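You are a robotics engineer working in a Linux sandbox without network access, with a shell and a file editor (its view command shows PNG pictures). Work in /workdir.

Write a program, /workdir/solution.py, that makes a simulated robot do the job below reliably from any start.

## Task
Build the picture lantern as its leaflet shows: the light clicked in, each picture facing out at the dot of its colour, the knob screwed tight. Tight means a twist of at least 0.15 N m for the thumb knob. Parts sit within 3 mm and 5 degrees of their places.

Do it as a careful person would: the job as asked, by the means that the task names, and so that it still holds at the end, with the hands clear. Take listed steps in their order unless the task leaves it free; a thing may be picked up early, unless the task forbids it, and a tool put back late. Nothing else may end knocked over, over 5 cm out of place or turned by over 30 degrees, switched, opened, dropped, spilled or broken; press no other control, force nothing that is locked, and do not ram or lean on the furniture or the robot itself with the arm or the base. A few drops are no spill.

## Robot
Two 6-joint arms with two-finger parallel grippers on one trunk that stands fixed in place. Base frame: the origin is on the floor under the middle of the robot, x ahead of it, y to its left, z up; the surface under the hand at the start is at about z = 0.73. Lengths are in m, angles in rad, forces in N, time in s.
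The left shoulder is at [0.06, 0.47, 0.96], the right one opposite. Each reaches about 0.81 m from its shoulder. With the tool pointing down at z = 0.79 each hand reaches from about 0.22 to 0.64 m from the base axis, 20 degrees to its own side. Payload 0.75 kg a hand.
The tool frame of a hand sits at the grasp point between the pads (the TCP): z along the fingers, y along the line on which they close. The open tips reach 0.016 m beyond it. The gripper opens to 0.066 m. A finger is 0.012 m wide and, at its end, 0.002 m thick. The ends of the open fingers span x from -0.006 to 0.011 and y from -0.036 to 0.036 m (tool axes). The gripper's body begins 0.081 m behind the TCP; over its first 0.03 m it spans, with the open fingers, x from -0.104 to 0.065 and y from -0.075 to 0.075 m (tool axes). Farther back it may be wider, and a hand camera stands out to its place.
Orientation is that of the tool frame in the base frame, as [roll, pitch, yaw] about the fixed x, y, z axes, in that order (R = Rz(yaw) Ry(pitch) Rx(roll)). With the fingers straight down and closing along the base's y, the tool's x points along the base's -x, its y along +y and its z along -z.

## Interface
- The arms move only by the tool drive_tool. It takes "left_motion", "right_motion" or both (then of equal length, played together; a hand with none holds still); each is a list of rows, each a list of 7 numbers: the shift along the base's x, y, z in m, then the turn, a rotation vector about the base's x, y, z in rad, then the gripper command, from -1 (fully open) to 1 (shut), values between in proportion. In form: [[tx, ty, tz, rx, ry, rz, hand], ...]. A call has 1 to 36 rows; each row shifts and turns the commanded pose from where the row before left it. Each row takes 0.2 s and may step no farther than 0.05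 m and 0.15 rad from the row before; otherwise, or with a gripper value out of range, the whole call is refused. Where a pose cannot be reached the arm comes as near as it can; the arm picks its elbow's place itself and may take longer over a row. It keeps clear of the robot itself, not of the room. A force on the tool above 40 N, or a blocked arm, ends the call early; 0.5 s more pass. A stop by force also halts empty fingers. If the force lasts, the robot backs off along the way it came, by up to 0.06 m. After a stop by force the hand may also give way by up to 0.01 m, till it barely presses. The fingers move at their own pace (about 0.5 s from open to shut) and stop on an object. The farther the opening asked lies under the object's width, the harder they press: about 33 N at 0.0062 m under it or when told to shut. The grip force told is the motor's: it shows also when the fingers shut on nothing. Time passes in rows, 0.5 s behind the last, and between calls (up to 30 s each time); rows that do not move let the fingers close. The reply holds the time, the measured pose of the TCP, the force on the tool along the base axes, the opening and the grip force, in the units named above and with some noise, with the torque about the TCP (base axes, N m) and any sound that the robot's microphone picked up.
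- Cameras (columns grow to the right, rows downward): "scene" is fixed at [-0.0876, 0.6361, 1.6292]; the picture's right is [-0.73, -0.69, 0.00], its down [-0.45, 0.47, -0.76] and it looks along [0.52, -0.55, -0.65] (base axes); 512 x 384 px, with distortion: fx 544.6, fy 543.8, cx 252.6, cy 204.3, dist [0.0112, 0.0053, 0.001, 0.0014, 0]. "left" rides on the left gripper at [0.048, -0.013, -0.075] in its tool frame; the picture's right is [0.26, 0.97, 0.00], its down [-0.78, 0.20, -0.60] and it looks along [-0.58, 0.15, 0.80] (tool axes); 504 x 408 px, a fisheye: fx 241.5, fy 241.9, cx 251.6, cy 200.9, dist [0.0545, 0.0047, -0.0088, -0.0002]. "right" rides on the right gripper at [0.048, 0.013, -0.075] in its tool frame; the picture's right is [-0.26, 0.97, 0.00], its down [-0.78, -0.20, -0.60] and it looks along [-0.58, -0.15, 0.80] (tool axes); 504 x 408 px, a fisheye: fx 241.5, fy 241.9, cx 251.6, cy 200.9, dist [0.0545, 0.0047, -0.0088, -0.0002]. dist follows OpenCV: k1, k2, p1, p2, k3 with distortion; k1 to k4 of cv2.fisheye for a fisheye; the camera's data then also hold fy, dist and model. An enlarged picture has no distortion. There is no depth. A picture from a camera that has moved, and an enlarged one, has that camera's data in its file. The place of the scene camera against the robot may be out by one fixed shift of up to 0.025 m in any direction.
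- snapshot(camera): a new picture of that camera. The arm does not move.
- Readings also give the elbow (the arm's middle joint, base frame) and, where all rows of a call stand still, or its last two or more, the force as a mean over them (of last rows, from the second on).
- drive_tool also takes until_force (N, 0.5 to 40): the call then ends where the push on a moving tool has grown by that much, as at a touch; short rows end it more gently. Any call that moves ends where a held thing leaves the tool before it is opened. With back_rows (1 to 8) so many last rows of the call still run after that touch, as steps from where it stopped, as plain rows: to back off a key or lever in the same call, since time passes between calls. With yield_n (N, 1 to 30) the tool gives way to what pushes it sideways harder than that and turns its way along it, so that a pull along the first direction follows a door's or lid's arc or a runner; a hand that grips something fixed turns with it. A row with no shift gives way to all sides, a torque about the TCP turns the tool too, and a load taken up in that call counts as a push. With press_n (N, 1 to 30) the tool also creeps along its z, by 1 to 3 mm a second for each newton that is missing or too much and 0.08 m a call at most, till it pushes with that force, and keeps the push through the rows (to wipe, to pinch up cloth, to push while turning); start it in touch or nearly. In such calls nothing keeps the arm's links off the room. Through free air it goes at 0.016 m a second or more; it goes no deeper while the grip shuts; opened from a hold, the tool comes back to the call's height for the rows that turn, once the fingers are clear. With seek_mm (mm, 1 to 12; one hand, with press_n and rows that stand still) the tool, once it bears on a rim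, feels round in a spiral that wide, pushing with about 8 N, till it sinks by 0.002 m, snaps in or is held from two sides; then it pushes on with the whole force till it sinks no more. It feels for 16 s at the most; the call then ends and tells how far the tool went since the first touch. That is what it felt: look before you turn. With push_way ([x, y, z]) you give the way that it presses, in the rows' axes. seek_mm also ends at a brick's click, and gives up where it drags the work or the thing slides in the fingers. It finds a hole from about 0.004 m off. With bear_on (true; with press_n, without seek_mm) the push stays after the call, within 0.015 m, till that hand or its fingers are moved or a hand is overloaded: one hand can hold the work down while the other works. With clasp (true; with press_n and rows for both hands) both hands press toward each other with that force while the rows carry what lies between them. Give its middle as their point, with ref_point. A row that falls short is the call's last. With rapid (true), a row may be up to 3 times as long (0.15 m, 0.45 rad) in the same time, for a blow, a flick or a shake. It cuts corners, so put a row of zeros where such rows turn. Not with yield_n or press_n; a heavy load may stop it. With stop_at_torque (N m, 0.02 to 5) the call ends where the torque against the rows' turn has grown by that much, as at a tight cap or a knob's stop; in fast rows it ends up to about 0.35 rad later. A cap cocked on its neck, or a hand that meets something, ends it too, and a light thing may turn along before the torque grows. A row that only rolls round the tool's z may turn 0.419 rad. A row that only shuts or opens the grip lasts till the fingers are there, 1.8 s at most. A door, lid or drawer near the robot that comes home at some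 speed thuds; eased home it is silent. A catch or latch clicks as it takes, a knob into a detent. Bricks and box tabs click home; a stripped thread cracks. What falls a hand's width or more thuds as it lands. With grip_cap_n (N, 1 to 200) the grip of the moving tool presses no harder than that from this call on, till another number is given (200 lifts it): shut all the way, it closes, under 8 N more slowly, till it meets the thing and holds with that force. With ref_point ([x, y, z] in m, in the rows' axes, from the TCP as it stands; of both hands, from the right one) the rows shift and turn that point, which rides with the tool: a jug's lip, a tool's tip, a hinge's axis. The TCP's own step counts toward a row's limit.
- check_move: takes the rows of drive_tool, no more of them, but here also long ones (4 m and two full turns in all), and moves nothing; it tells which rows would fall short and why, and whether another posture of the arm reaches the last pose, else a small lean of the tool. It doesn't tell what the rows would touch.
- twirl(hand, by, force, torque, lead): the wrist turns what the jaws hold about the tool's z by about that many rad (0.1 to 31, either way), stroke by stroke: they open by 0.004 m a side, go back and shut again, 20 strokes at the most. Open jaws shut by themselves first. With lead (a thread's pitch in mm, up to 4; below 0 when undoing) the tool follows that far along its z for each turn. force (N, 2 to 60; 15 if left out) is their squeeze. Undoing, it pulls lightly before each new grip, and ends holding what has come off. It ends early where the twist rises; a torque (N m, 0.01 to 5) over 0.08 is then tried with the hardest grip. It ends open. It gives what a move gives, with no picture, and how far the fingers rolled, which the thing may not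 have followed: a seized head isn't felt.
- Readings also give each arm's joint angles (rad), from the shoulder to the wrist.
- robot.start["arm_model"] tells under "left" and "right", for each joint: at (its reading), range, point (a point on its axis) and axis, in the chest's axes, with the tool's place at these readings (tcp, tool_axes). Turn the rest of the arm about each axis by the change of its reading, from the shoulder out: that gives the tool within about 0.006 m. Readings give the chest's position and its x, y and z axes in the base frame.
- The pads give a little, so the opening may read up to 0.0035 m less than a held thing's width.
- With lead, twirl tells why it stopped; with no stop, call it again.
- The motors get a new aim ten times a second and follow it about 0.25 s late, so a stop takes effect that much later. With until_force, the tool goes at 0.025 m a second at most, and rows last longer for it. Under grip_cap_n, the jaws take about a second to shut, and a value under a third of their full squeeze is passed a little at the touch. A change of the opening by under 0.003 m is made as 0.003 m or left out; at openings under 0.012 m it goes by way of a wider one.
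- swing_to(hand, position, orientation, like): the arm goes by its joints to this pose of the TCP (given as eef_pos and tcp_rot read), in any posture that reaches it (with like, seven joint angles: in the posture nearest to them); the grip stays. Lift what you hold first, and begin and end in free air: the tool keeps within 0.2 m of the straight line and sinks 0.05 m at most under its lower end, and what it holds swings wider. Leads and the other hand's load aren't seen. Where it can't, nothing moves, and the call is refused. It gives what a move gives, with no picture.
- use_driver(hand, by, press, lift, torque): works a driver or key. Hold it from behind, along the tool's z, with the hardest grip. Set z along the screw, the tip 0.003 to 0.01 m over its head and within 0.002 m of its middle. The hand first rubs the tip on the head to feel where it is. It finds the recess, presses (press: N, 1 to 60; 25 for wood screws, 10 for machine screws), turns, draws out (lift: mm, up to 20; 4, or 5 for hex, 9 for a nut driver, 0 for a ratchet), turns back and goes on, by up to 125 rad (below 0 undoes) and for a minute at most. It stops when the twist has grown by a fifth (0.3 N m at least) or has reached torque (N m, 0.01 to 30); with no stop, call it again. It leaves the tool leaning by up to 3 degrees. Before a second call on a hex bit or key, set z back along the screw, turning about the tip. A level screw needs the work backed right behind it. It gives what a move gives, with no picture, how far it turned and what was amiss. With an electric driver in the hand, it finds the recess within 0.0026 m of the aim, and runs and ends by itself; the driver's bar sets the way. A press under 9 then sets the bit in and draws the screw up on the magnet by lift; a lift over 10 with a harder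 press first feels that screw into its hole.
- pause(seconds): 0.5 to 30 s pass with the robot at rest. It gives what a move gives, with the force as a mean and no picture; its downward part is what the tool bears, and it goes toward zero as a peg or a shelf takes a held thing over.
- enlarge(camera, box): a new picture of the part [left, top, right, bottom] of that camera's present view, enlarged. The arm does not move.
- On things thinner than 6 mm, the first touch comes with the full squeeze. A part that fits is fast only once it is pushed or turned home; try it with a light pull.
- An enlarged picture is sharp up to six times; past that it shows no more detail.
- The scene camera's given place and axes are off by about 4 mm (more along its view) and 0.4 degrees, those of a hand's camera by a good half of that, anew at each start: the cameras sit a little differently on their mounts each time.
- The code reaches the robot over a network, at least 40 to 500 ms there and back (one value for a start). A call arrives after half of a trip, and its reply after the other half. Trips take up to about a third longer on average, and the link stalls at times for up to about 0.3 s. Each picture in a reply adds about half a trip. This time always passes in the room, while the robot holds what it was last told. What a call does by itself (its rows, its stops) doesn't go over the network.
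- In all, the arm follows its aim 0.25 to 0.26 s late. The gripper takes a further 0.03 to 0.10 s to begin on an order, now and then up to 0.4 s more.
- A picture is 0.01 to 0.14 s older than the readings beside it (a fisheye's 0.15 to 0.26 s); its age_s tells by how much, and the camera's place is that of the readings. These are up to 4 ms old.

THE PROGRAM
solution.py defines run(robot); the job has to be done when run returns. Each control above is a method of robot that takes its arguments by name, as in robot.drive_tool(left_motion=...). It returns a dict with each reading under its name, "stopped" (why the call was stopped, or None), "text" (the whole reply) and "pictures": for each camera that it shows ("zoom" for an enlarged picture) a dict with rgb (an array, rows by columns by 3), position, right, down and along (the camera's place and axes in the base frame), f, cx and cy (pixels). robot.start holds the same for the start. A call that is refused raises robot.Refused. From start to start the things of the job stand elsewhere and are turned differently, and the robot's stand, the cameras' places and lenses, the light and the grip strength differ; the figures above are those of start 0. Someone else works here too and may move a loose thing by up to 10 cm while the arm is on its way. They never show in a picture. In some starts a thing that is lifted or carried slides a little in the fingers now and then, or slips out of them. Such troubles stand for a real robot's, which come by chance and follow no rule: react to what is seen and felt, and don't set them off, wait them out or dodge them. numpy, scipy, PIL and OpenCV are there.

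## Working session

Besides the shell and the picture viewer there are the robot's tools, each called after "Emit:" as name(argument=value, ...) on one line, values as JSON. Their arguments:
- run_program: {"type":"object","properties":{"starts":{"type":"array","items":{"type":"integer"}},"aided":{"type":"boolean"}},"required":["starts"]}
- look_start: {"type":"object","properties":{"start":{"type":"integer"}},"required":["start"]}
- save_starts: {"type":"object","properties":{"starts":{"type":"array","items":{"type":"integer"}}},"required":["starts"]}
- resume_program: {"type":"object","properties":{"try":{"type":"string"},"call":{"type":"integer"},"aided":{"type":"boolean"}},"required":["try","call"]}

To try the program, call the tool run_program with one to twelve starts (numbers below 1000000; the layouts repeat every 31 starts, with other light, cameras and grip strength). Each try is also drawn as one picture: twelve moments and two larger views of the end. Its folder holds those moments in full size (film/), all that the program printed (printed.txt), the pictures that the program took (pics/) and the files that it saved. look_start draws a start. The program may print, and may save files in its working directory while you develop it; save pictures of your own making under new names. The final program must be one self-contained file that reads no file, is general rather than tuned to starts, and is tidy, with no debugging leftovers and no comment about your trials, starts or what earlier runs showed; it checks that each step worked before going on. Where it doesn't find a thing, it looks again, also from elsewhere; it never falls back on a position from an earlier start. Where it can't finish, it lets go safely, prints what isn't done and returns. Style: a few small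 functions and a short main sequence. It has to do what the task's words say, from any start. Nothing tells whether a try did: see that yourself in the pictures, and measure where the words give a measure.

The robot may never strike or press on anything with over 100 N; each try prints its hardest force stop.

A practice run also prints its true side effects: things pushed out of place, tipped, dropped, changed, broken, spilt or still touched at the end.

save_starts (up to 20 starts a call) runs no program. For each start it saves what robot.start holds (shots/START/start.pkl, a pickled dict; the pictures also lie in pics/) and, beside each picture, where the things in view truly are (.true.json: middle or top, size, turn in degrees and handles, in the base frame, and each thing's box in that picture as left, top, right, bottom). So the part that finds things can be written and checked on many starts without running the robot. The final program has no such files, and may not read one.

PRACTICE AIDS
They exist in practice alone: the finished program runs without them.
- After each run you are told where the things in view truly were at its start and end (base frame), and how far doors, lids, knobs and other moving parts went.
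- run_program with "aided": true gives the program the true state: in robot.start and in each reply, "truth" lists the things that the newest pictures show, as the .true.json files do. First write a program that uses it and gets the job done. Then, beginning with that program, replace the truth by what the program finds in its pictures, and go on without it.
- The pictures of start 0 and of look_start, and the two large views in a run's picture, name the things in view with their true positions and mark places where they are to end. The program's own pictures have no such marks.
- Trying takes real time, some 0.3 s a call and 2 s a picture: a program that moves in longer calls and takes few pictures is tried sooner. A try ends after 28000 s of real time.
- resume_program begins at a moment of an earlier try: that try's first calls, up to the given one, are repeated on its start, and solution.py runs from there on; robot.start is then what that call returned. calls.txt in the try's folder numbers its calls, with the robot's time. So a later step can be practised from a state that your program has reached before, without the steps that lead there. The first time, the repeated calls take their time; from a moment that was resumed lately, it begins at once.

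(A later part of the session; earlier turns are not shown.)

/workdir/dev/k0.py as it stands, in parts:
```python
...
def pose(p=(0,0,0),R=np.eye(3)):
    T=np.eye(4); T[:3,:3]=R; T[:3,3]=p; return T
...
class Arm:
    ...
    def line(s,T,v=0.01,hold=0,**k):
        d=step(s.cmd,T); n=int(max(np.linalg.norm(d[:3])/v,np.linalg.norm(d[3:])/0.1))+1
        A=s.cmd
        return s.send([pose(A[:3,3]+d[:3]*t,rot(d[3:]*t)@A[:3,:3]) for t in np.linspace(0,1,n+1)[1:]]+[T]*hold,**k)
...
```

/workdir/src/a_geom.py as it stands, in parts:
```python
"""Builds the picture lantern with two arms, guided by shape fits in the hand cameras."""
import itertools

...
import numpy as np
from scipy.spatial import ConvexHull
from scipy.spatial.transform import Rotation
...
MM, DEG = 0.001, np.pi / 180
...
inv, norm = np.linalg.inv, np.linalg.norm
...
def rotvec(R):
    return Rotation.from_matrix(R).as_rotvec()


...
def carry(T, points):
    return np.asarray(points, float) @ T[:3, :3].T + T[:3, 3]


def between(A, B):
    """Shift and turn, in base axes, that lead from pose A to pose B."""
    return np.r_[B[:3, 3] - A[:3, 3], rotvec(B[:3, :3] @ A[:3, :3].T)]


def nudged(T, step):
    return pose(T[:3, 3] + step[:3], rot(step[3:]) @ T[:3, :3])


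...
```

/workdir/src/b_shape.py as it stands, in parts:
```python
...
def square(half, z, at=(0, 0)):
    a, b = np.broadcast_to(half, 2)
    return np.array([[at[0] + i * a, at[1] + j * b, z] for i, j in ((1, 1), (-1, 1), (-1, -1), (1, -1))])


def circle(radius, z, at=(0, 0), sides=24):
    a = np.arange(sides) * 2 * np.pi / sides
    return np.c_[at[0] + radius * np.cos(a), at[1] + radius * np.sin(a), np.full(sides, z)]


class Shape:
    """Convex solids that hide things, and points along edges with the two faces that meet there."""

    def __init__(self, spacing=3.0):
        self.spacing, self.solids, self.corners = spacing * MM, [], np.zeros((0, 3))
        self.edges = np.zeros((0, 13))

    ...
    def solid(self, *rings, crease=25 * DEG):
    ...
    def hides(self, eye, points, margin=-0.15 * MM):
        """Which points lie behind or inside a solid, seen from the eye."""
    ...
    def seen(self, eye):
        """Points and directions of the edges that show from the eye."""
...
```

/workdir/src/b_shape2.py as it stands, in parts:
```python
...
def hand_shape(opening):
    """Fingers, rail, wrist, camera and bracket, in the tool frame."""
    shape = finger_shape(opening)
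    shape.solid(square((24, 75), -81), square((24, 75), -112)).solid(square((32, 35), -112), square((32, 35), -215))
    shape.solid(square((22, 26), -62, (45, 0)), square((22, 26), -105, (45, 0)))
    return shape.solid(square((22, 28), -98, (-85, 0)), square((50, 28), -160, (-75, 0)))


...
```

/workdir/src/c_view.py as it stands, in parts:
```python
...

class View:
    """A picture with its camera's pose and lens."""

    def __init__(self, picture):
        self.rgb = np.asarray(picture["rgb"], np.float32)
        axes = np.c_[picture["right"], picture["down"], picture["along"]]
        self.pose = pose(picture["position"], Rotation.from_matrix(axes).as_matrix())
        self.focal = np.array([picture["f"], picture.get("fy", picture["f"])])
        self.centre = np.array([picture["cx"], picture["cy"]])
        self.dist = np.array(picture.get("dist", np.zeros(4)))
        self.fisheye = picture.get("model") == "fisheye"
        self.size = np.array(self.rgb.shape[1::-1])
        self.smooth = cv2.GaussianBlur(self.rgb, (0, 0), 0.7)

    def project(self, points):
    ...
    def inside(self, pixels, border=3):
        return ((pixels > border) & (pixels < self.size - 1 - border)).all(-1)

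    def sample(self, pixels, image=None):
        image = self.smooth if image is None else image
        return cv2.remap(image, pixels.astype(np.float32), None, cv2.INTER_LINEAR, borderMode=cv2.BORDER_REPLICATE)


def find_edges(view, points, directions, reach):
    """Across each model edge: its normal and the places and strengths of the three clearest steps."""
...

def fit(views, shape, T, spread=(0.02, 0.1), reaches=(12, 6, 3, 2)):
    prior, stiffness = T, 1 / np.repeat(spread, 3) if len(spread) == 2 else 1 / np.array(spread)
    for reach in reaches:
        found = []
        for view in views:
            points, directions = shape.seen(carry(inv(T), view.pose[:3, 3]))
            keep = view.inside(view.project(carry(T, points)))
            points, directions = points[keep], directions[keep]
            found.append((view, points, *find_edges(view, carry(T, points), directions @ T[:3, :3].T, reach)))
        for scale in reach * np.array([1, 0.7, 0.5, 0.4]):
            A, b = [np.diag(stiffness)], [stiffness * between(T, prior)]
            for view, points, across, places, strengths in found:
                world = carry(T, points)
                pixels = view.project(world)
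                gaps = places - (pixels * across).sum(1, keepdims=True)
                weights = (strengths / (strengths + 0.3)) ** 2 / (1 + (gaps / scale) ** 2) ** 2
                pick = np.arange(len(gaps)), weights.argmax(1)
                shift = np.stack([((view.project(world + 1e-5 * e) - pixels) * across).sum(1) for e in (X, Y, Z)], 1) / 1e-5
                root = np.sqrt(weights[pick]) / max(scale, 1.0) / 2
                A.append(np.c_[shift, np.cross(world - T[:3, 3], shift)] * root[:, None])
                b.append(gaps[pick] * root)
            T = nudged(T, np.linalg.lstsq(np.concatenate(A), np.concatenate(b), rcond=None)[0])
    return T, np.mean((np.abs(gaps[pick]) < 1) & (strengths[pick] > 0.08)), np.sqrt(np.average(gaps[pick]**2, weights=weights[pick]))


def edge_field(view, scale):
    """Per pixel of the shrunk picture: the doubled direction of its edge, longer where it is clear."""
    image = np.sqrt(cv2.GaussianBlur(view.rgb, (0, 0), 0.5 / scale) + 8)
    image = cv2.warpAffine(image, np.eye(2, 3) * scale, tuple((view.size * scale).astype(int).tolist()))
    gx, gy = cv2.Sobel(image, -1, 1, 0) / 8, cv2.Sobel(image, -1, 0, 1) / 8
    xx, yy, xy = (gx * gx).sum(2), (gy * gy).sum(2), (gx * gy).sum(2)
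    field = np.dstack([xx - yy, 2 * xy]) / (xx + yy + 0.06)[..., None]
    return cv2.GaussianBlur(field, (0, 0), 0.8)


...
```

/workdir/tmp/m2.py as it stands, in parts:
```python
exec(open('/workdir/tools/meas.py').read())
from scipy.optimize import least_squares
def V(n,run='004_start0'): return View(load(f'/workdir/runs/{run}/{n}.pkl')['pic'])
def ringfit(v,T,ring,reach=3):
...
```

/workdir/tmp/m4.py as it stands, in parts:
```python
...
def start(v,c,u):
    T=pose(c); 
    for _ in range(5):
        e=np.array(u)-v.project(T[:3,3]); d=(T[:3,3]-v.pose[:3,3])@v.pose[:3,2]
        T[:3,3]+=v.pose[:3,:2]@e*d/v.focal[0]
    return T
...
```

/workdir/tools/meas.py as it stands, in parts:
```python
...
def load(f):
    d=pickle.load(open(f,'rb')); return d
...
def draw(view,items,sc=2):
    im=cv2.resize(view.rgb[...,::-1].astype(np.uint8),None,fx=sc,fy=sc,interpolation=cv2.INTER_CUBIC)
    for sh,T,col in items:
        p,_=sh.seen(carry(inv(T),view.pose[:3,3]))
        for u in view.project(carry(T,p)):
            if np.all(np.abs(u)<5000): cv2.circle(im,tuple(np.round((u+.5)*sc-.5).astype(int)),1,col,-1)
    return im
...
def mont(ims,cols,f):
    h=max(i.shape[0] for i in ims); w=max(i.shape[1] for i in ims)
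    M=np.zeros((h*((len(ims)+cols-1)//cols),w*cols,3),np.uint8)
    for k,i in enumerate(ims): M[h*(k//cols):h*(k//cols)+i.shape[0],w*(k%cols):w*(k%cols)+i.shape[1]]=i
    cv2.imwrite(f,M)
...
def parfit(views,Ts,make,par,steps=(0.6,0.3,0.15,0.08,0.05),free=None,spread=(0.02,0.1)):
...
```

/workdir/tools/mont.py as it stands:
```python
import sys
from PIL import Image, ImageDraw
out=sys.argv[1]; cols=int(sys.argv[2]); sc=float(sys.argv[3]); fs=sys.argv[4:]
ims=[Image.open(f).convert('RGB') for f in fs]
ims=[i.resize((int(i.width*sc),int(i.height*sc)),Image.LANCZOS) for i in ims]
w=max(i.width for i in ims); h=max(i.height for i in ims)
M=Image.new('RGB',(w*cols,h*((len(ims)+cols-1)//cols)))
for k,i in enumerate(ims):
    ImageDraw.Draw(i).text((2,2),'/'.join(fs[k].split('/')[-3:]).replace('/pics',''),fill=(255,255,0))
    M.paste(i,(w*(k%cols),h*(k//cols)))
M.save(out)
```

```bash
cd /workdir; cat runs/008_start0/log.txt; ls runs/008_start0; cd runs/008_start0; python ../../tools/mont.py /workdir/tmp/m.png 4 0.8 right_s0.png right_s1.png right_s2.png left_s0.png left_s1.png left_s2.png right_c0.png right_c1.png right_c4.png left_c0.png left_c3.png left_c5.png
```

```text
left [-1.8  1.6  3.1 17.6 -7.   3.7] [-10. -11.  -2.  19.   9. -16.]
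right [-2.  -1.1 -4.1 -7.6  4.   0.6] [ 3.  0. 14. -1. -5.  2.]
skip [ 0.5  -0.08  1.  ]
right [ 1.2 -4.1 -1.7 12.5  5.  -1.7] [-12.   1.  18.  14. -10. -12.]
right [-5.7  4.6 -4.5 -1.6 17.4 14.8] [ -4.   8.  16.  30.  -2. -24.]
right [  2.3  -4.6  -1.5 -16.   19.5 -12.4] [-10.  34. -31.  20.  39.  -0.]
right [ -2.3   5.7  -4.9   1.7 -26.1  35.2] [  2.  17.  24.   0. -20.  -0.]
skip [ 0.48966676 -0.08912323  0.86575893]
right [  1.7   3.7  15.3  18.7 -16.8  -0.9] [  6.  -4.   9. -19. -14.  29.]
right [ -0.4  -4.8  -7.8 -35.6  46.   -1.3] [ -6.  10. -10.  41.  19. -31.]
right [  3.9  -2.5  -6.5 -14.9 -10.3 -26.8] [-5. 14.  5. 17.  3. -8.]
right [-1.5 -0.1  1.1 -1.  12.2 15.2] [-8. 16. -6. 11. 30. -6.]
right [ -5.9   6.2   3.   24.6 -12.6  37.8] [  2.  -1.  21. -10. -15.   6.]
right [ 0.4  2.1  3.6 24.  17.1  6.2] [ -8.   1.   6.  28.  17. -27.]
right [ -0.    6.2   4.4  21.7 -20.6  22.3] [ -1. -11.  15.   5. -12.  -9.]
right [-3.9 -0.2 -6.9 -5.6 45.7  1. ] [ -5.  11.  -1.  19.  27. -13.]
right [ -1.2   4.2   4.5  27.1 -23.   28.2] [ -1.  -7.  21.  -8. -17.   2.]
right [ 0.2  2.1  1.9 20.5 11.6  0.8] [ -8.  -6.  10.  41.   2. -38.]
right [-1.6 -0.9 -7.4 -4.7 16.7 -6.5] [ -7.   6.  11.  32.   6. -26.]
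right [-1.1  2.4 -0.   0.3  0.1  5.9] [ -2.   6.  11.  33.   6. -28.]
right [  2.4  -6.    9.9 -14.  -34.9 -20.8] [-12. -15.  -5.  13.  11. -14.]
left [ -0.7   1.2 -10.9  28.7  20.9  -6.9] [-10.  14.  -1.  20.  20. -10.]
skip [0.5  0.08 1.  ]
left [  1.8   2.3   0.4  -1.5 -16.    7.3] [ -6.   6.  11.  25.  -0. -15.]
left [-3.5 -1.7 -0.5 -2.3  6.2  2.7] [-12.   3.  17.  22.  -0. -23.]
skip [ 0.4604713  -0.02038198  0.9410049 ]
skip [0.56993615 0.10069584 0.9410049 ]
skip [0.49195963 0.06527888 0.86602558]
left [  2.5   3.1  -0.8  -7.9  12.8 -11.2] [  5.  -3.  25. -11. -22.  17.]
left [-2.7 -2.2 -0.4 22.4 22.1 -7.2] [ -3.   0.   4.  49.   5. -43.]
skip [0.49557658 0.05350124 1.01291177]
left [-6.7  3.2 -9.9 26.1 29.2 -7.2] [ -7.   6.  15.  18.  15. -14.]
left [  5.    4.2   0.1 -15.  -15.1  24.7] [  3.   1.  32. -12. -16.   9.]
left [  2.7   3.   11.7  26.6 -25.    3.9] [ -8. -10.   2.  20.   6. -10.]
right [ -6.5   1.2 -16.9 -24.6   2.    3.6] [  5.  -1.  27.  -0. -14.   1.]
left [  6.1   0.8  -4.3 -11.7  18.4  32.6] [ -1.  -0.  14.  -6. -15.  -8.]
right [ 1.9  1.   3.8  3.1 24.6 -7.2] [ -5.  16. -13.  21.  22.  -4.]
calls.txt
film
film.png
g0.pkl
g0.png
g0r.pkl
g1.pkl
g1.png
g1r.pkl
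globe0.pkl
globe0.png
globe1.pkl
globe1.png
knob0.pkl
knob0.png
knob1.pkl
knob1.png
left_c0.pkl
left_c0.png
left_c4.pkl
left_c4.png
left_c5.pkl
left_c5.png
left_c7.pkl
left_c7.png
left_c8.pkl
left_c8.png
left_s0.pkl
left_s0.png
left_s2.pkl
left_s2.png
light0.pkl
light0.png
log.txt
pics
plate0.pkl
plate0.png
printed.txt
right_c0.pkl
right_c0.png
right_c1.pkl
right_c1.png
right_c2.pkl
right_c2.png
right_c4.pkl
right_c4.png
right_c5.pkl
right_c5.png
right_c6.pkl
right_c6.png
right_c7.pkl
right_c7.png
right_c8.pkl
right_c8.png
right_s0.pkl
right_s0.png
right_s2.pkl
right_s2.png
roof0.pkl
roof0.png
solution.py
truth.pklTraceback (most recent call last):
  File "/workdir/runs/008_start0/../../tools/mont.py", line 4, in <module>
    ims=[Image.open(f).convert('RGB') for f in fs]
         ~~~~~~~~~~^^^
    fp = builtins.open(filename, "rb")
FileNotFoundError: [Errno 2] No such file or directory: 'right_s1.png'
```

View /workdir/tmp/m.png

```text
The path /workdir/tmp/m.png does not exist. Please provide a valid path.
```

```bash
cd /workdir/runs/008_start0; python ../../tools/mont.py /workdir/tmp/m.png 4 0.8 right_s0.png right_s2.png left_s0.png left_s2.png right_c0.png right_c1.png right_c4.png left_c0.png left_c5.png left_c8.png g0.png g1.png
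```

```text
(no output)
```

View /workdir/tmp/m.png

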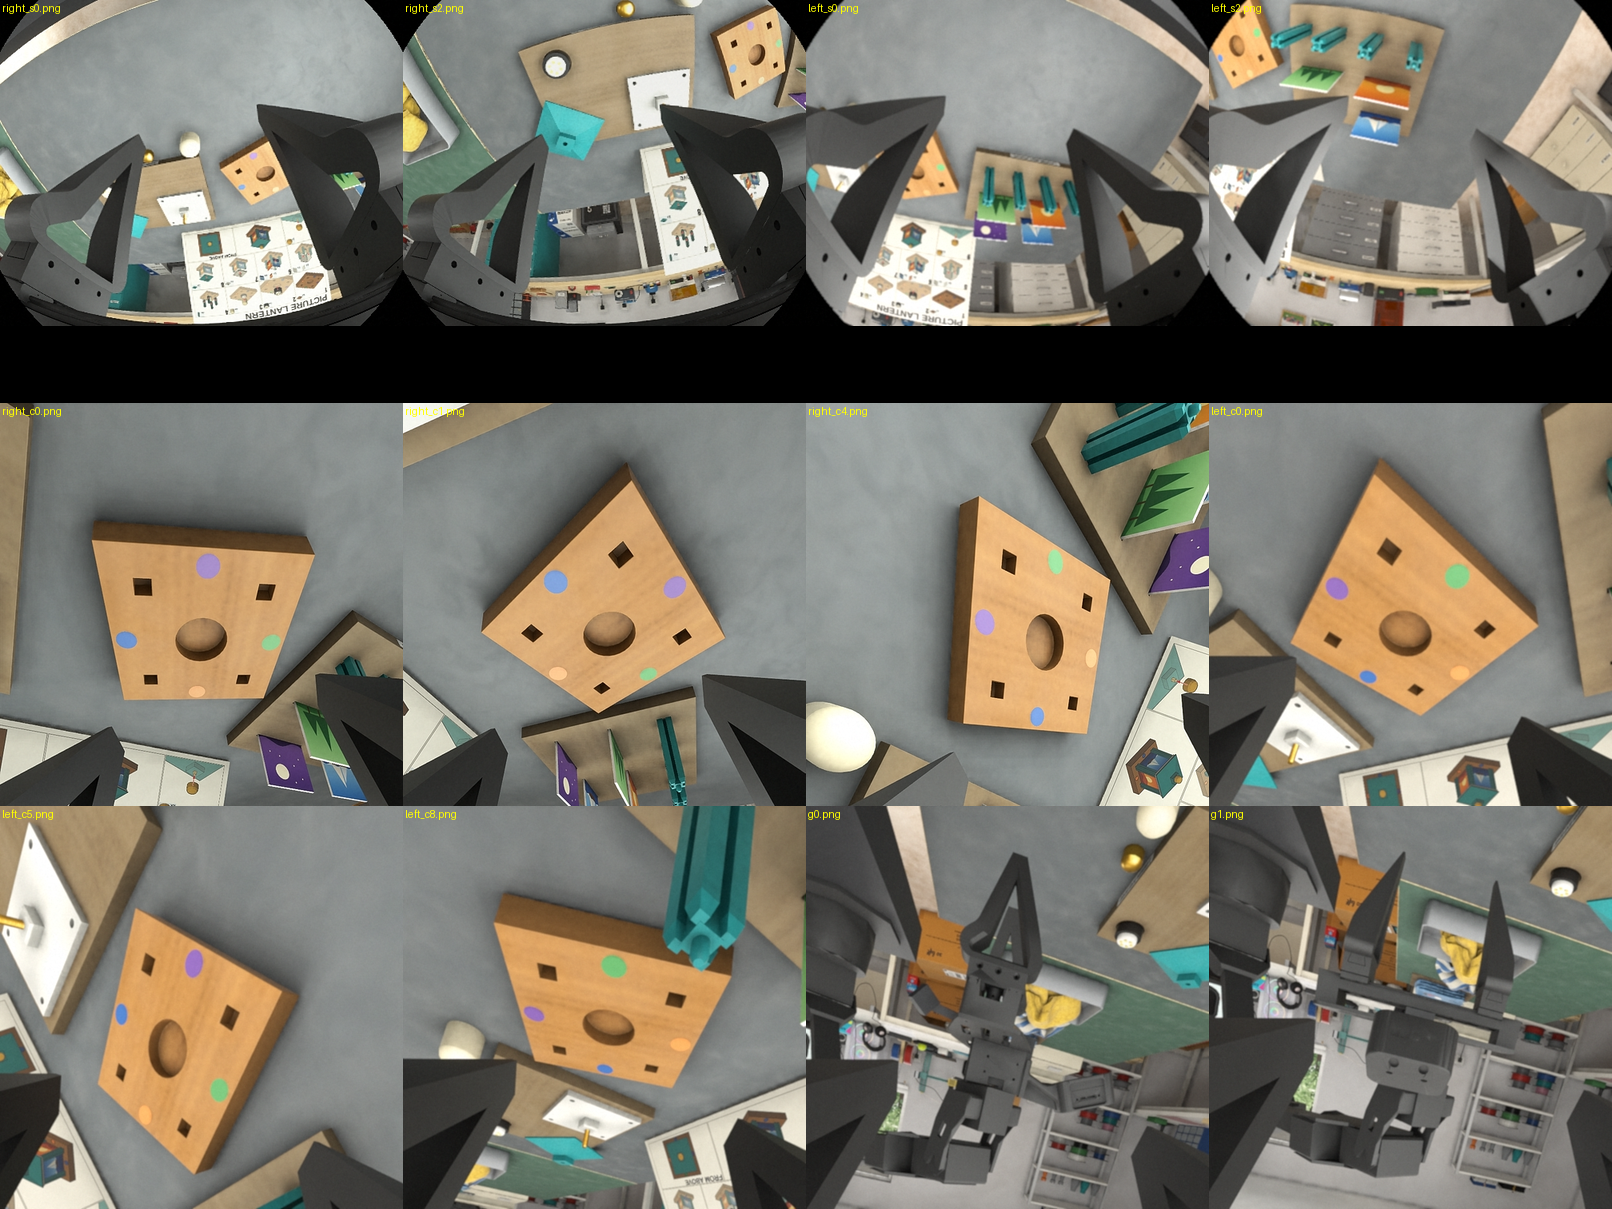

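```bash
cd /workdir; cat >> tools/meas.py <<'E'
def LV(f):
    d=load(f); v=View.__new__(View); v.__dict__.update(d); v.rgb=d['rgb'].astype(np.float32); v.smooth=cv2.GaussianBlur(v.rgb,(0,0),0.7); v.blockers=[]; return v
E
cat > tmp/a.py <<'E'
exec(open('/workdir/tools/meas.py').read())
ims=[]
for g in ('g0','g1'):
    v=LV(f'runs/008_start0/{g}.pkl'); T=load(f'runs/008_start0/{g}r.pkl')
    v.rgb=255*(v.rgb/255)**0.6
    ims.append(draw(v,[(hand_shape(0.066),T,(0,0,255))],sc=2))
mont(ims,2,'tmp/m.png')
ims=[]
for s in (0,4,5,8,14,17):
    for k in ('knob0','knob1','globe0','globe1'):
        try: ims.append(cv2.resize(cv2.imread(f'runs/008_start{s}/{k}.png'),(260,260),interpolation=cv2.INTER_AREA))
        except Exception: ims.append(np.zeros((260,260,3),np.uint8))
mont(ims,6,'tmp/m2.png')
E
python tmp/a.py
```

```text
(no output)
```

View /workdir/tmp/m.png

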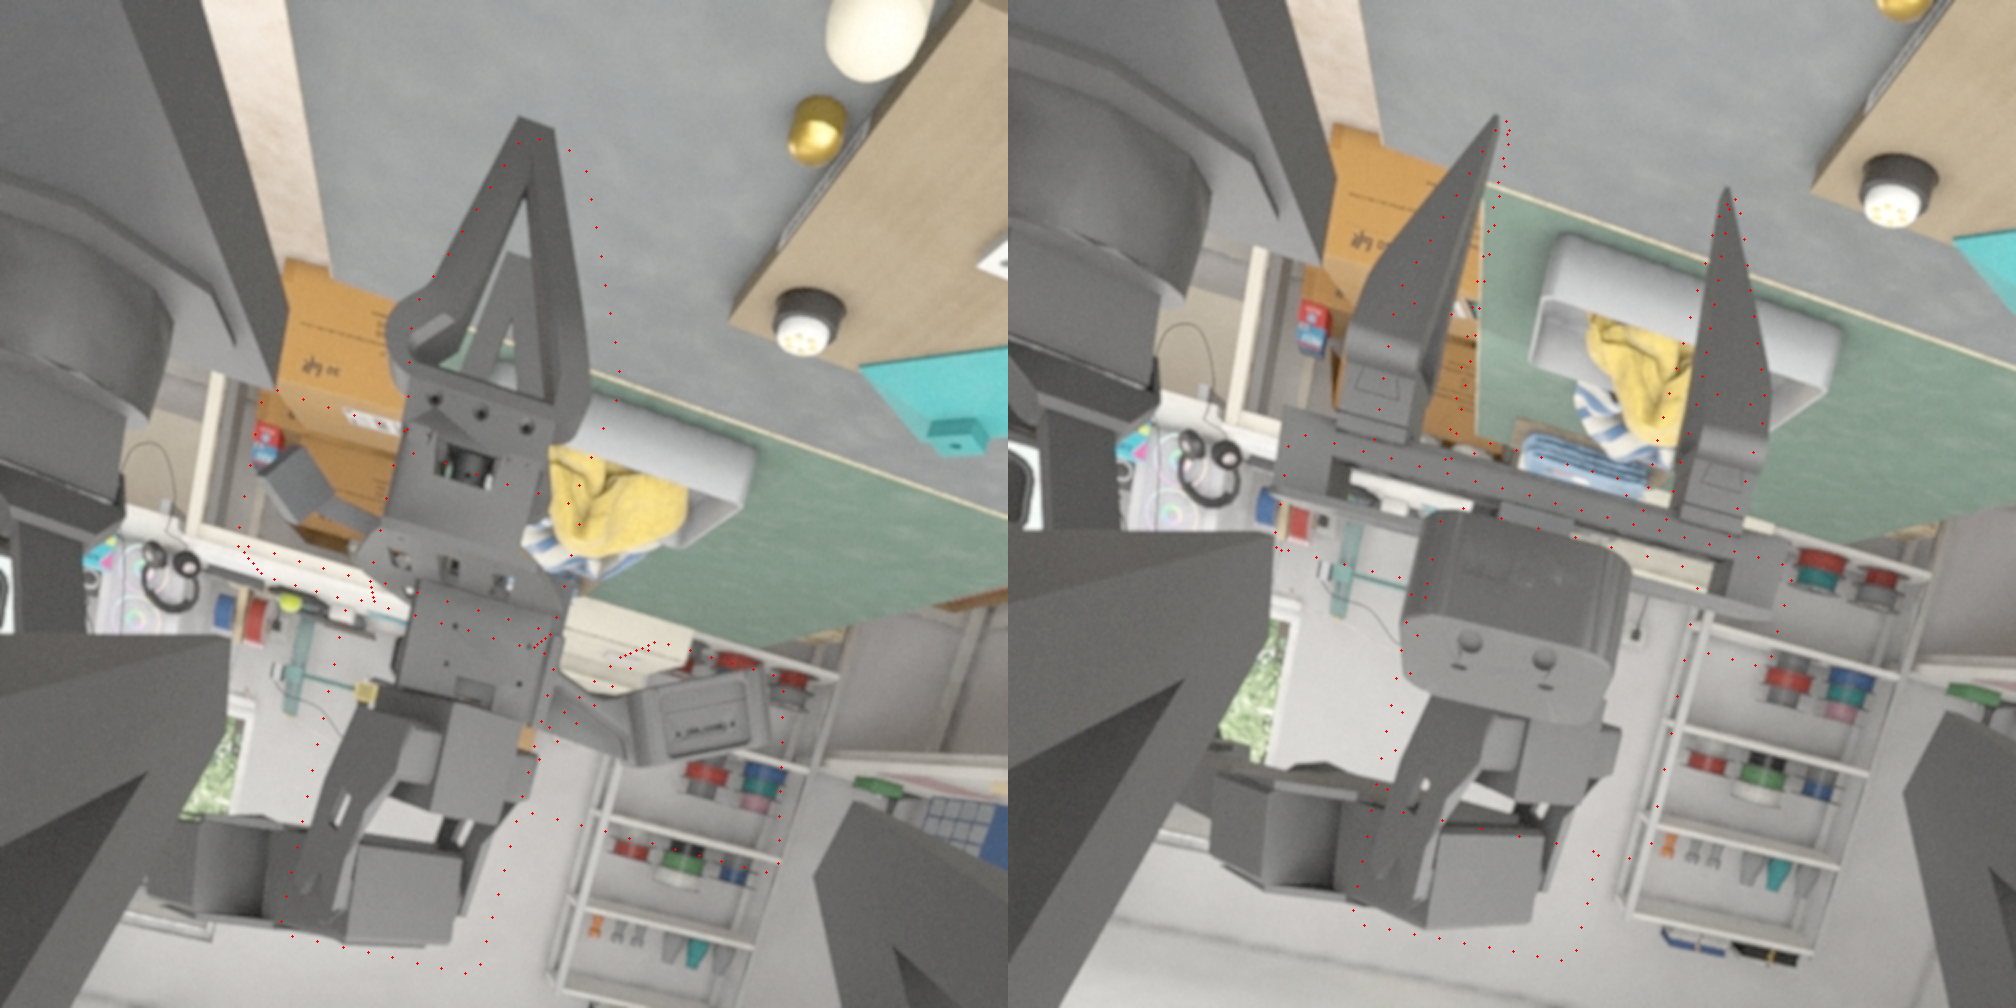

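View /workdir/tmp/m2.png

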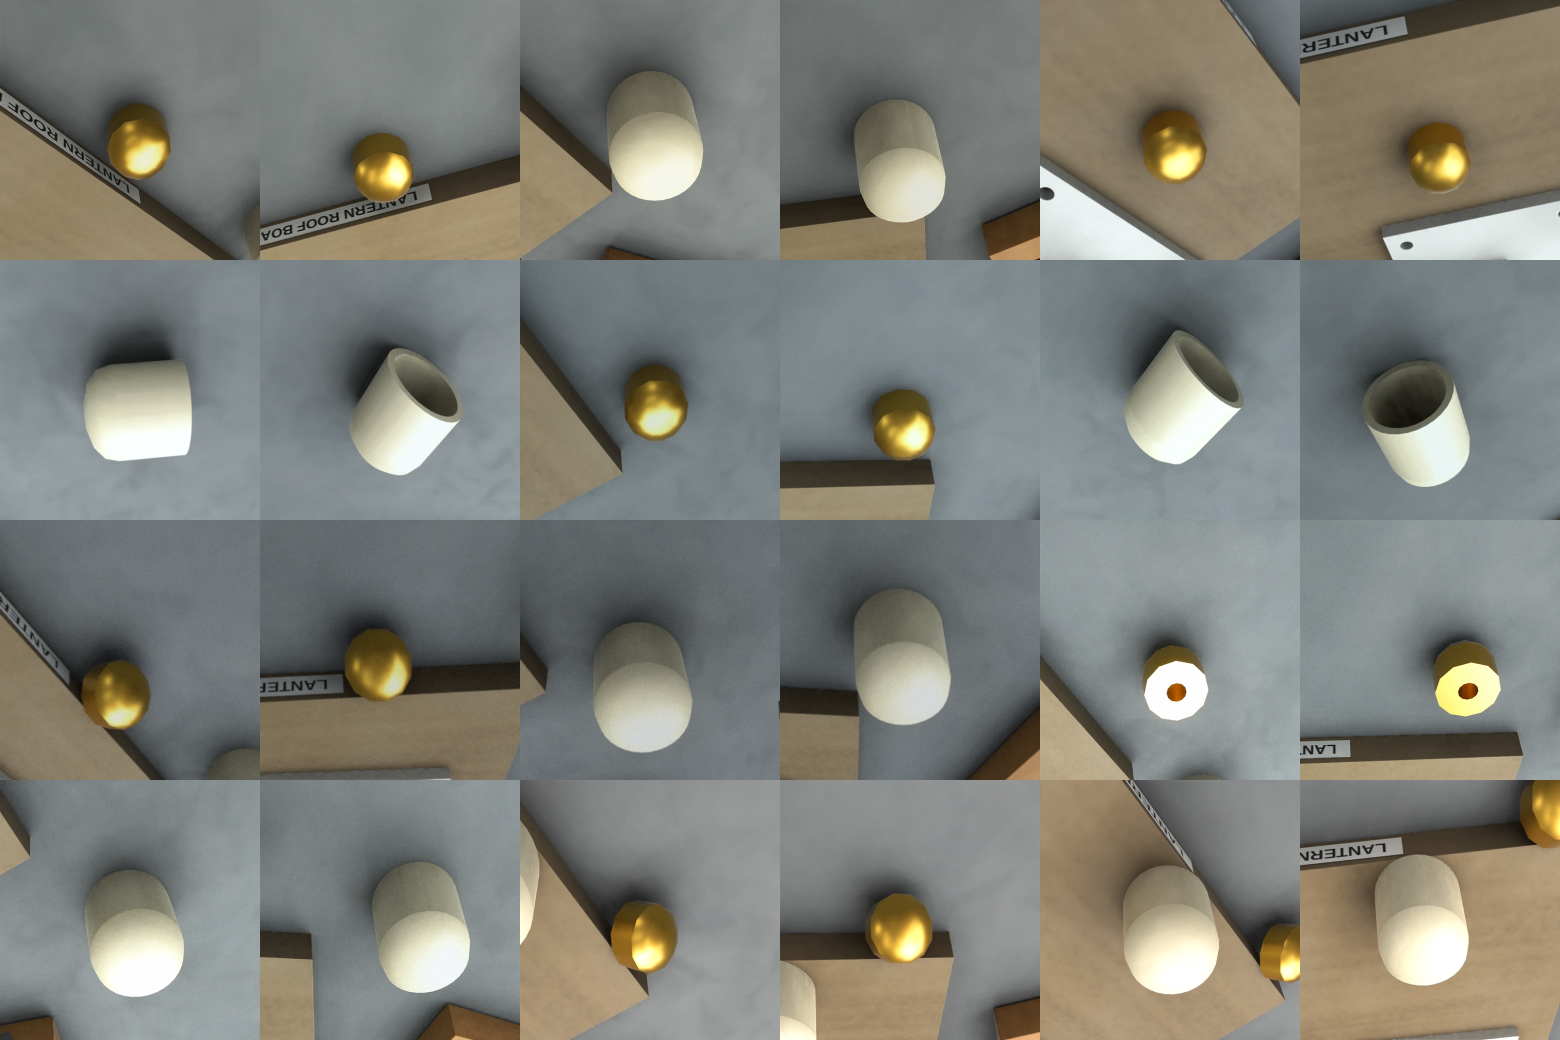

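```bash
cd /workdir; cat > tmp/a.py <<'E'
exec(open('/workdir/tools/meas.py').read())
ims=[]
for name in ('left','right'):
  for side in (1,-1):
    acc=[]
    for s in range(20):
        st=load(f'shots/{s}/start.pkl'); v=View(st['pictures'][name])
        T=pose(st[name+'_eef_pos'],Rotation.from_euler('xyz',st[name+'_tcp_rot']).as_matrix())
        if s<3 and side==1: print(name,st[name+'_width'],(inv(T)@v.pose)[:3,3]*1e3,rotvec((inv(T)@v.pose)[:3,:3])/DEG,v.focal,v.centre)
        gx,gz=np.meshgrid(np.arange(40,-40,-0.125),np.arange(25,-70,-0.125))
        P=np.stack([gx,np.full(gx.shape,side*33.),gz],-1)*MM
        acc.append(v.sample(v.project(carry(T,P)),v.rgb))
    im=(255*(np.median(acc,0)/255)**0.6)[...,::-1].astype(np.uint8).copy()
    for x in range(-40,41,10): cv2.line(im,(int((40-x)*8),0),(int((40-x)*8),760),(0,0,255) if x==0 else (0,200,0),1)
    for z in range(-70,25,10): cv2.line(im,(0,int((25-z)*8)),(640,int((25-z)*8)),(0,0,255) if z==0 else (0,200,0),1)
    ims.append(im)
mont(ims[2:],2,'tmp/m.png')
E
python tmp/a.py
```

```text
left 0.066 [ 47.97 -13.1  -75.27] [-31.32 -23.95  72.43] [241.5 241.9] [251.6 200.9]
left 0.0659 [ 46.86 -12.44 -75.24] [-31.26 -24.01  72.41] [241.5 241.9] [251.6 200.9]
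left 0.0659 [ 48.98 -13.   -75.23] [-31.21 -23.88  72.34] [241.5 241.9] [251.6 200.9]
right 0.066 [ 47.63  12.6  -75.35] [-25.77 -33.31 100.71] [241.5 241.9] [251.6 200.9]
right 0.0659 [ 48.08  12.54 -75.37] [-25.74 -33.45 100.81] [241.5 241.9] [251.6 200.9]
right 0.0659 [ 47.28  12.74 -75.62] [-25.71 -33.28 100.8 ] [241.5 241.9] [251.6 200.9]
```

View /workdir/tmp/m.png

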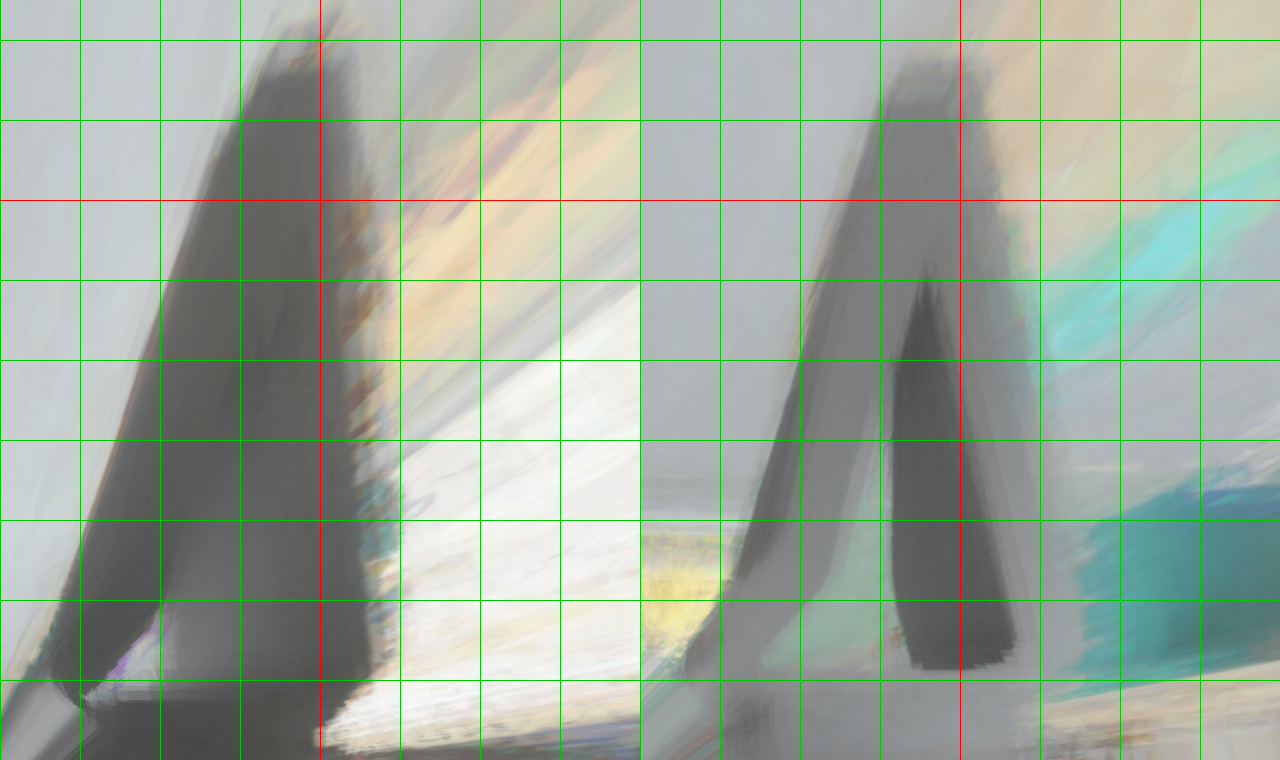

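```bash
cd /workdir; cat > tmp/a.py <<'E'
exec(open('/workdir/tools/meas.py').read())
ims=[]
M=[]
for s in range(20):
    st=load(f'shots/{s}/start.pkl'); name='right'; v=View(st['pictures'][name])
    T=pose(st[name+'_eef_pos'],Rotation.from_euler('xyz',st[name+'_tcp_rot']).as_matrix())
    M.append(np.r_[(inv(T)@v.pose)[:3,3]*1e3,rotvec((inv(T)@v.pose)[:3,:3])/DEG,v.focal,v.centre])
    if s<6:
        im=cv2.resize((255*(v.rgb[100:290,90:440,::-1]/255)**.6).astype(np.uint8),None,fx=2.2,fy=2.2,interpolation=cv2.INTER_CUBIC)
        for y in (33,-33):
            for x,z in ((8,16),(-3,16),(27,-42),(-12,-42)):
                u=v.project(carry(T,np.array([x,y,z])*MM)); cv2.circle(im,tuple(((u-[90,100]+.5)*2.2).astype(int)),2,(0,0,255),-1)
        ims.append(im)
print(np.mean(M,0),np.std(M,0))
mont(ims,2,'tmp/m.png')
E
python tmp/a.py
```

```text
[ 47.67  12.64 -75.4  -25.7  -33.36 100.81 241.5  241.9  251.6  200.9 ] [0.24 0.31 0.19 0.07 0.08 0.08 0.   0.   0.   0.  ]
```

View /workdir/tmp/m.png

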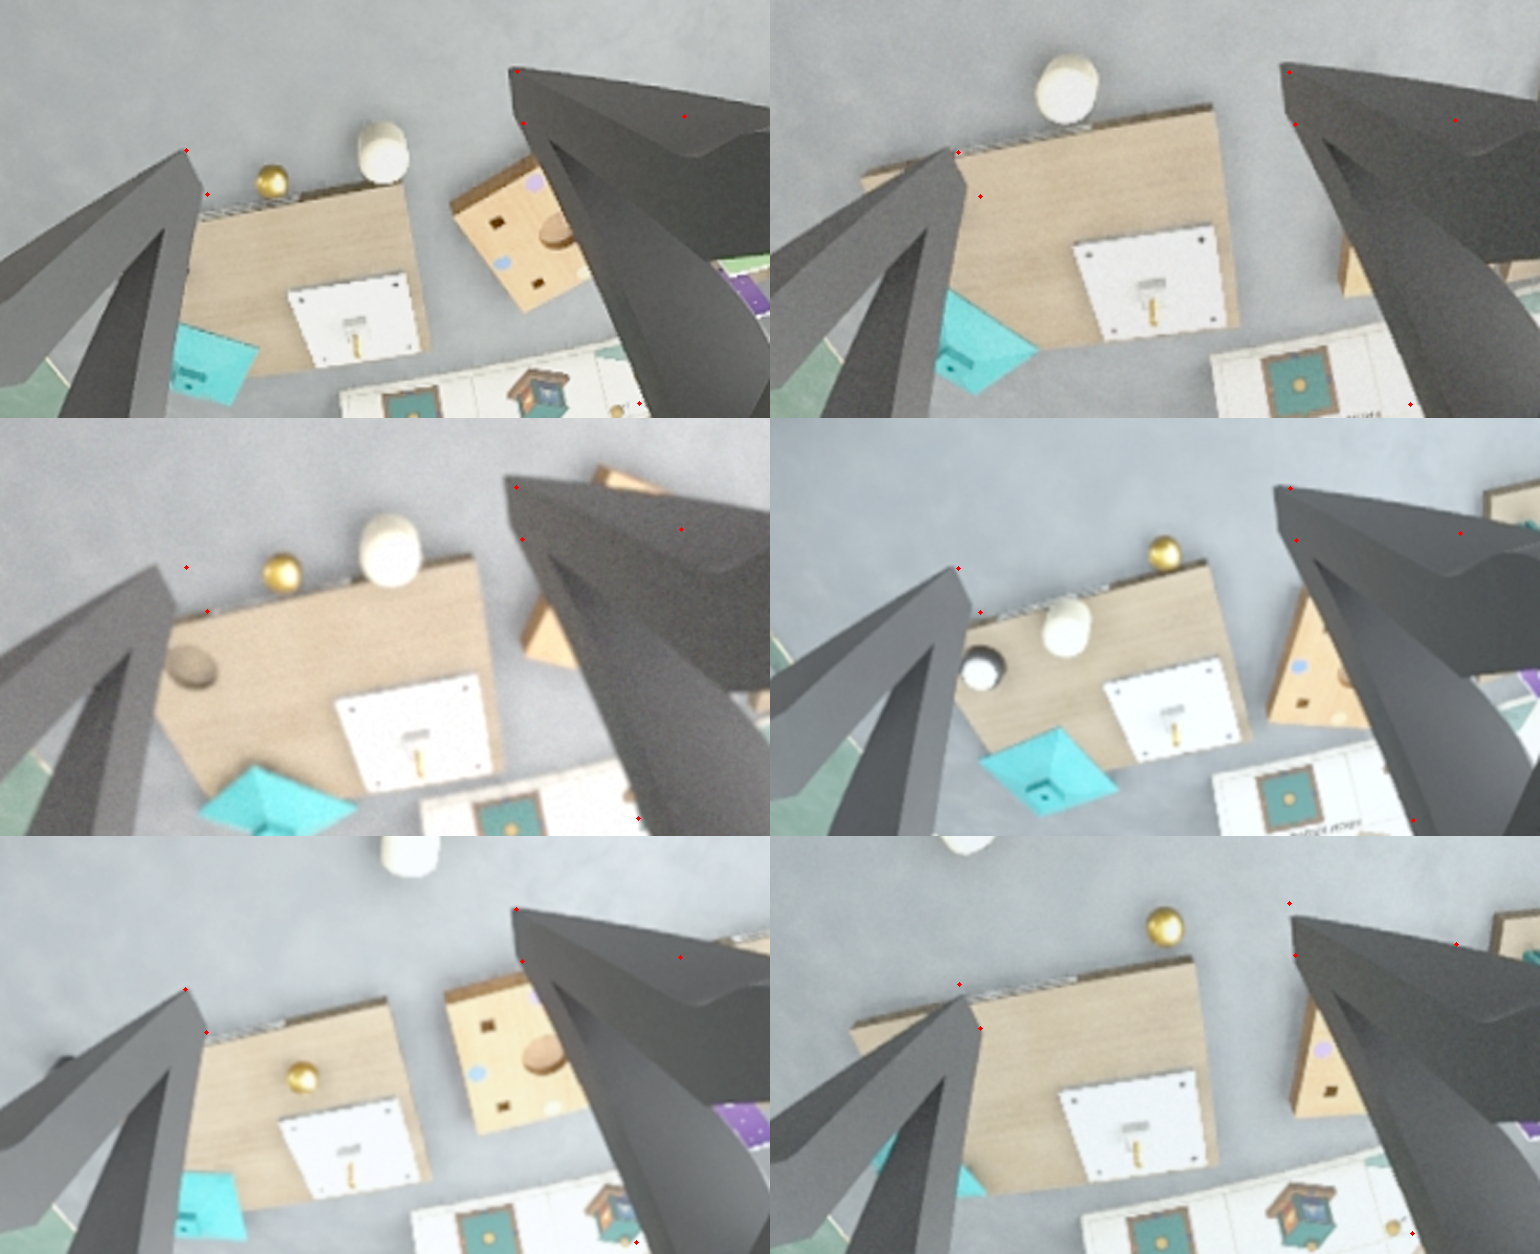

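```bash
cd /workdir; python - <<'E'
s=open('src/c_view.py').read()
a=s.index('def fit('); b=s.index('def edge_field')
new='''def outline(view, shape, T, others=()):
    """The shape's edge points that show in the view, with their directions, in the shape's frame."""
    eye = view.pose[:3, 3]
    points, directions = shape.seen(carry(inv(T), eye))
    keep = view.inside(view.project(carry(T, points)))
    for other, place in [*others, *view.blockers]:
        keep[keep] = ~other.hides(carry(inv(place), eye), carry(inv(place) @ T, points[keep]), other.margin)
    return points[keep], directions[keep]


def fit(views, shape, T, spread=(0.02, 0.1), reaches=(12, 6, 3, 2), others=()):
    """Pull the shape's edges onto those in the pictures; spread is the doubt about the first pose."""
    prior, doubt = T, np.repeat(spread, 6 // len(spread))
    for reach in reaches:
        found = []
        for view in views:
            points, directions = outline(view, shape, T, others)
            if len(points) > 5:
                found.append((view, points, *find_edges(view, carry(T, points), directions @ T[:3, :3].T, reach)))
        if not found:
            return Fit(prior, 0.0, np.diag(1 / doubt))
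        for scale in reach * np.array([1, 0.7, 0.5, 0.4]):
            A, b, hits = [np.diag(1 / doubt)], [between(T, prior) / doubt], []
            for view, points, across, places, strengths in found:
                world = carry(T, points)
                pixels = view.project(world)
                gaps = places - (pixels * across).sum(1, keepdims=True)
                weights = (strengths / (strengths + 0.3)) ** 2 / (1 + (gaps / scale) ** 2) ** 2
                pick = np.arange(len(gaps)), weights.argmax(1)
                shift = np.stack([((view.project(world + 1e-5 * e) - pixels) * across).sum(1) for e in (X, Y, Z)], 1) / 1e-5
                root = np.sqrt(weights[pick]) / max(scale, 1.0) / 2
                A.append(np.c_[shift, np.cross(world - T[:3, 3], shift)] * root[:, None])
                b.append(gaps[pick] * root)
                hits.append(np.minimum(strengths[pick] / 0.2, 1) / (1 + (gaps[pick] / 1.5) ** 4))
            T = nudged(T, np.linalg.lstsq(np.concatenate(A), np.concatenate(b), rcond=None)[0])
    return Fit(T, np.concatenate(hits).mean(), np.linalg.qr(np.concatenate(A), "r"))


'''
s=s[:a]+new+s[b:]
s=s.replace('''class View:''','''Fit = collections.namedtuple("Fit", "pose quality firmness")


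class View:''').replace('''        self.smooth = cv2.GaussianBlur(self.rgb, (0, 0), 0.7)
''','''        self.smooth, self.blockers = cv2.GaussianBlur(self.rgb, (0, 0), 0.7), []
''')
open('src/c_view.py','w').write(s)
s=open('src/a_geom.py').read().replace('import itertools','import collections\nimport itertools').replace('from scipy.spatial import','from scipy.optimize import least_squares\nfrom scipy.spatial import')
open('src/a_geom.py','w').write(s)
s=open('src/b_shape.py').read().replace('''    def __init__(self, spacing=3.0):
        self.spacing, self.solids, self.corners = spacing * MM, [], np.zeros((0, 3))
        self.edges = np.zeros((0, 13))''','''    def __init__(self, spacing=3.0, margin=-0.15):
        self.spacing, self.margin = spacing * MM, margin * MM
        self.solids, self.corners, self.edges = [], np.zeros((0, 3)), np.zeros((0, 13))''')
open('src/b_shape.py','w').write(s)
E
cat > tmp/a.py <<'E'
exec(open('/workdir/tools/meas.py').read())
def make(zt,xa,xb,xc,xd,tt,th,yo,ca,cz,cb,cc):
    sh=Shape(2)
    for s in (1,-1):
        sh.solid(square(((xa-xb)/2,tt/2),zt,((xa+xb)/2,s*(yo+tt/2))),square(((xc-xd)/2,th/2),-42,((xc+xd)/2,s*(yo+th/2))))
        for x in (cb,cc): sh.line(np.array([ca,s*yo,cz])*MM,np.array([x,s*yo,-42])*MM,-s*Y,-s*Y)
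    sh.edges=sh.edges[sh.edges[:,2]>-0.04]
    return sh
views=[];Ts=[]
for s in range(0,20):
    st=load(f'shots/{s}/start.pkl')
    for name in ('left','right'):
        views.append(View(st['pictures'][name])); Ts.append(pose(st[name+'_eef_pos'],Rotation.from_euler('xyz',st[name+'_tcp_rot']).as_matrix()))
par=dict(zt=16,xa=8,xb=-3,xc=27,xd=-12,tt=2,th=18,yo=33,ca=4,cz=-8,cb=15,cc=-4)
sh=make(**par)
T1=[fit([v],sh,T,spread=(0.003,0.004),reaches=(16,10,6,4))[0] for v,T in zip(views,Ts)]
for it in range(3):
    par,T1=parfit(views,T1,make,par,steps=(0.5,0.25) if it<2 else (0.12,0.06),spread=(0.003,0.0015),free=[k for k in par if k!='yo'])
    D=np.array([between(np.eye(4),inv(T)@U) for T,U in zip(Ts,T1)])*1e3
    print(D[0::2].mean(0),D[0::2].std(0)); print(D[1::2].mean(0),D[1::2].std(0))
sh=make(**par)
mont([draw(v,[(sh,T,(0,0,255))],3)[270:1100,100:1450] for v,T in list(zip(views,T1))[4:6]],1,'tmp/m.png')
E
time python tmp/a.py
```

```text
{'zt': 16.25, 'xa': 8.25, 'xb': -1.25, 'xc': 26.75, 'xd': -12.75, 'tt': 0.0, 'th': 15.75, 'yo': 33, 'ca': 4.0, 'cz': -7.0, 'cb': 14.25, 'cc': -4.0} 0.7601686639361356
[ 0.39 -0.89  0.09 -1.24  0.82  0.19] [1.52 1.52 1.94 0.55 0.45 0.64]
[ 0.71  0.28  0.15  1.41  0.74 -0.65] [1.23 1.36 1.38 0.62 0.41 0.55]
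{'zt': 16.25, 'xa': 8.5, 'xb': -1.25, 'xc': 26.5, 'xd': -12.75, 'tt': 0.0, 'th': 13.5, 'yo': 33, 'ca': 4.0, 'cz': -6.25, 'cb': 14.0, 'cc': -4.0} 0.7830983946107676
[ 0.46 -0.9   0.03 -1.5   0.96  0.21] [1.57 1.51 2.03 0.6  0.57 0.68]
[ 0.75  0.25 -0.14  1.7   0.98 -0.71] [1.24 1.42 1.76 0.7  0.5  0.57]
{'zt': 15.83, 'xa': 8.68, 'xb': -1.13, 'xc': 26.5, 'xd': -12.93, 'tt': 0.0, 'th': 12.96, 'yo': 33, 'ca': 4.0, 'cz': -5.71, 'cb': 13.94, 'cc': -4.12} 0.8008140754225563
[ 0.47 -0.91 -0.08 -1.73  0.95  0.23] [1.6  1.52 2.09 0.66 0.67 0.7 ]
[ 0.75  0.19 -0.13  1.94  1.14 -0.73] [1.25 1.42 1.82 0.76 0.57 0.59]
real	0m27.937s
user	0m27.656s
sys	0m0.232s
```

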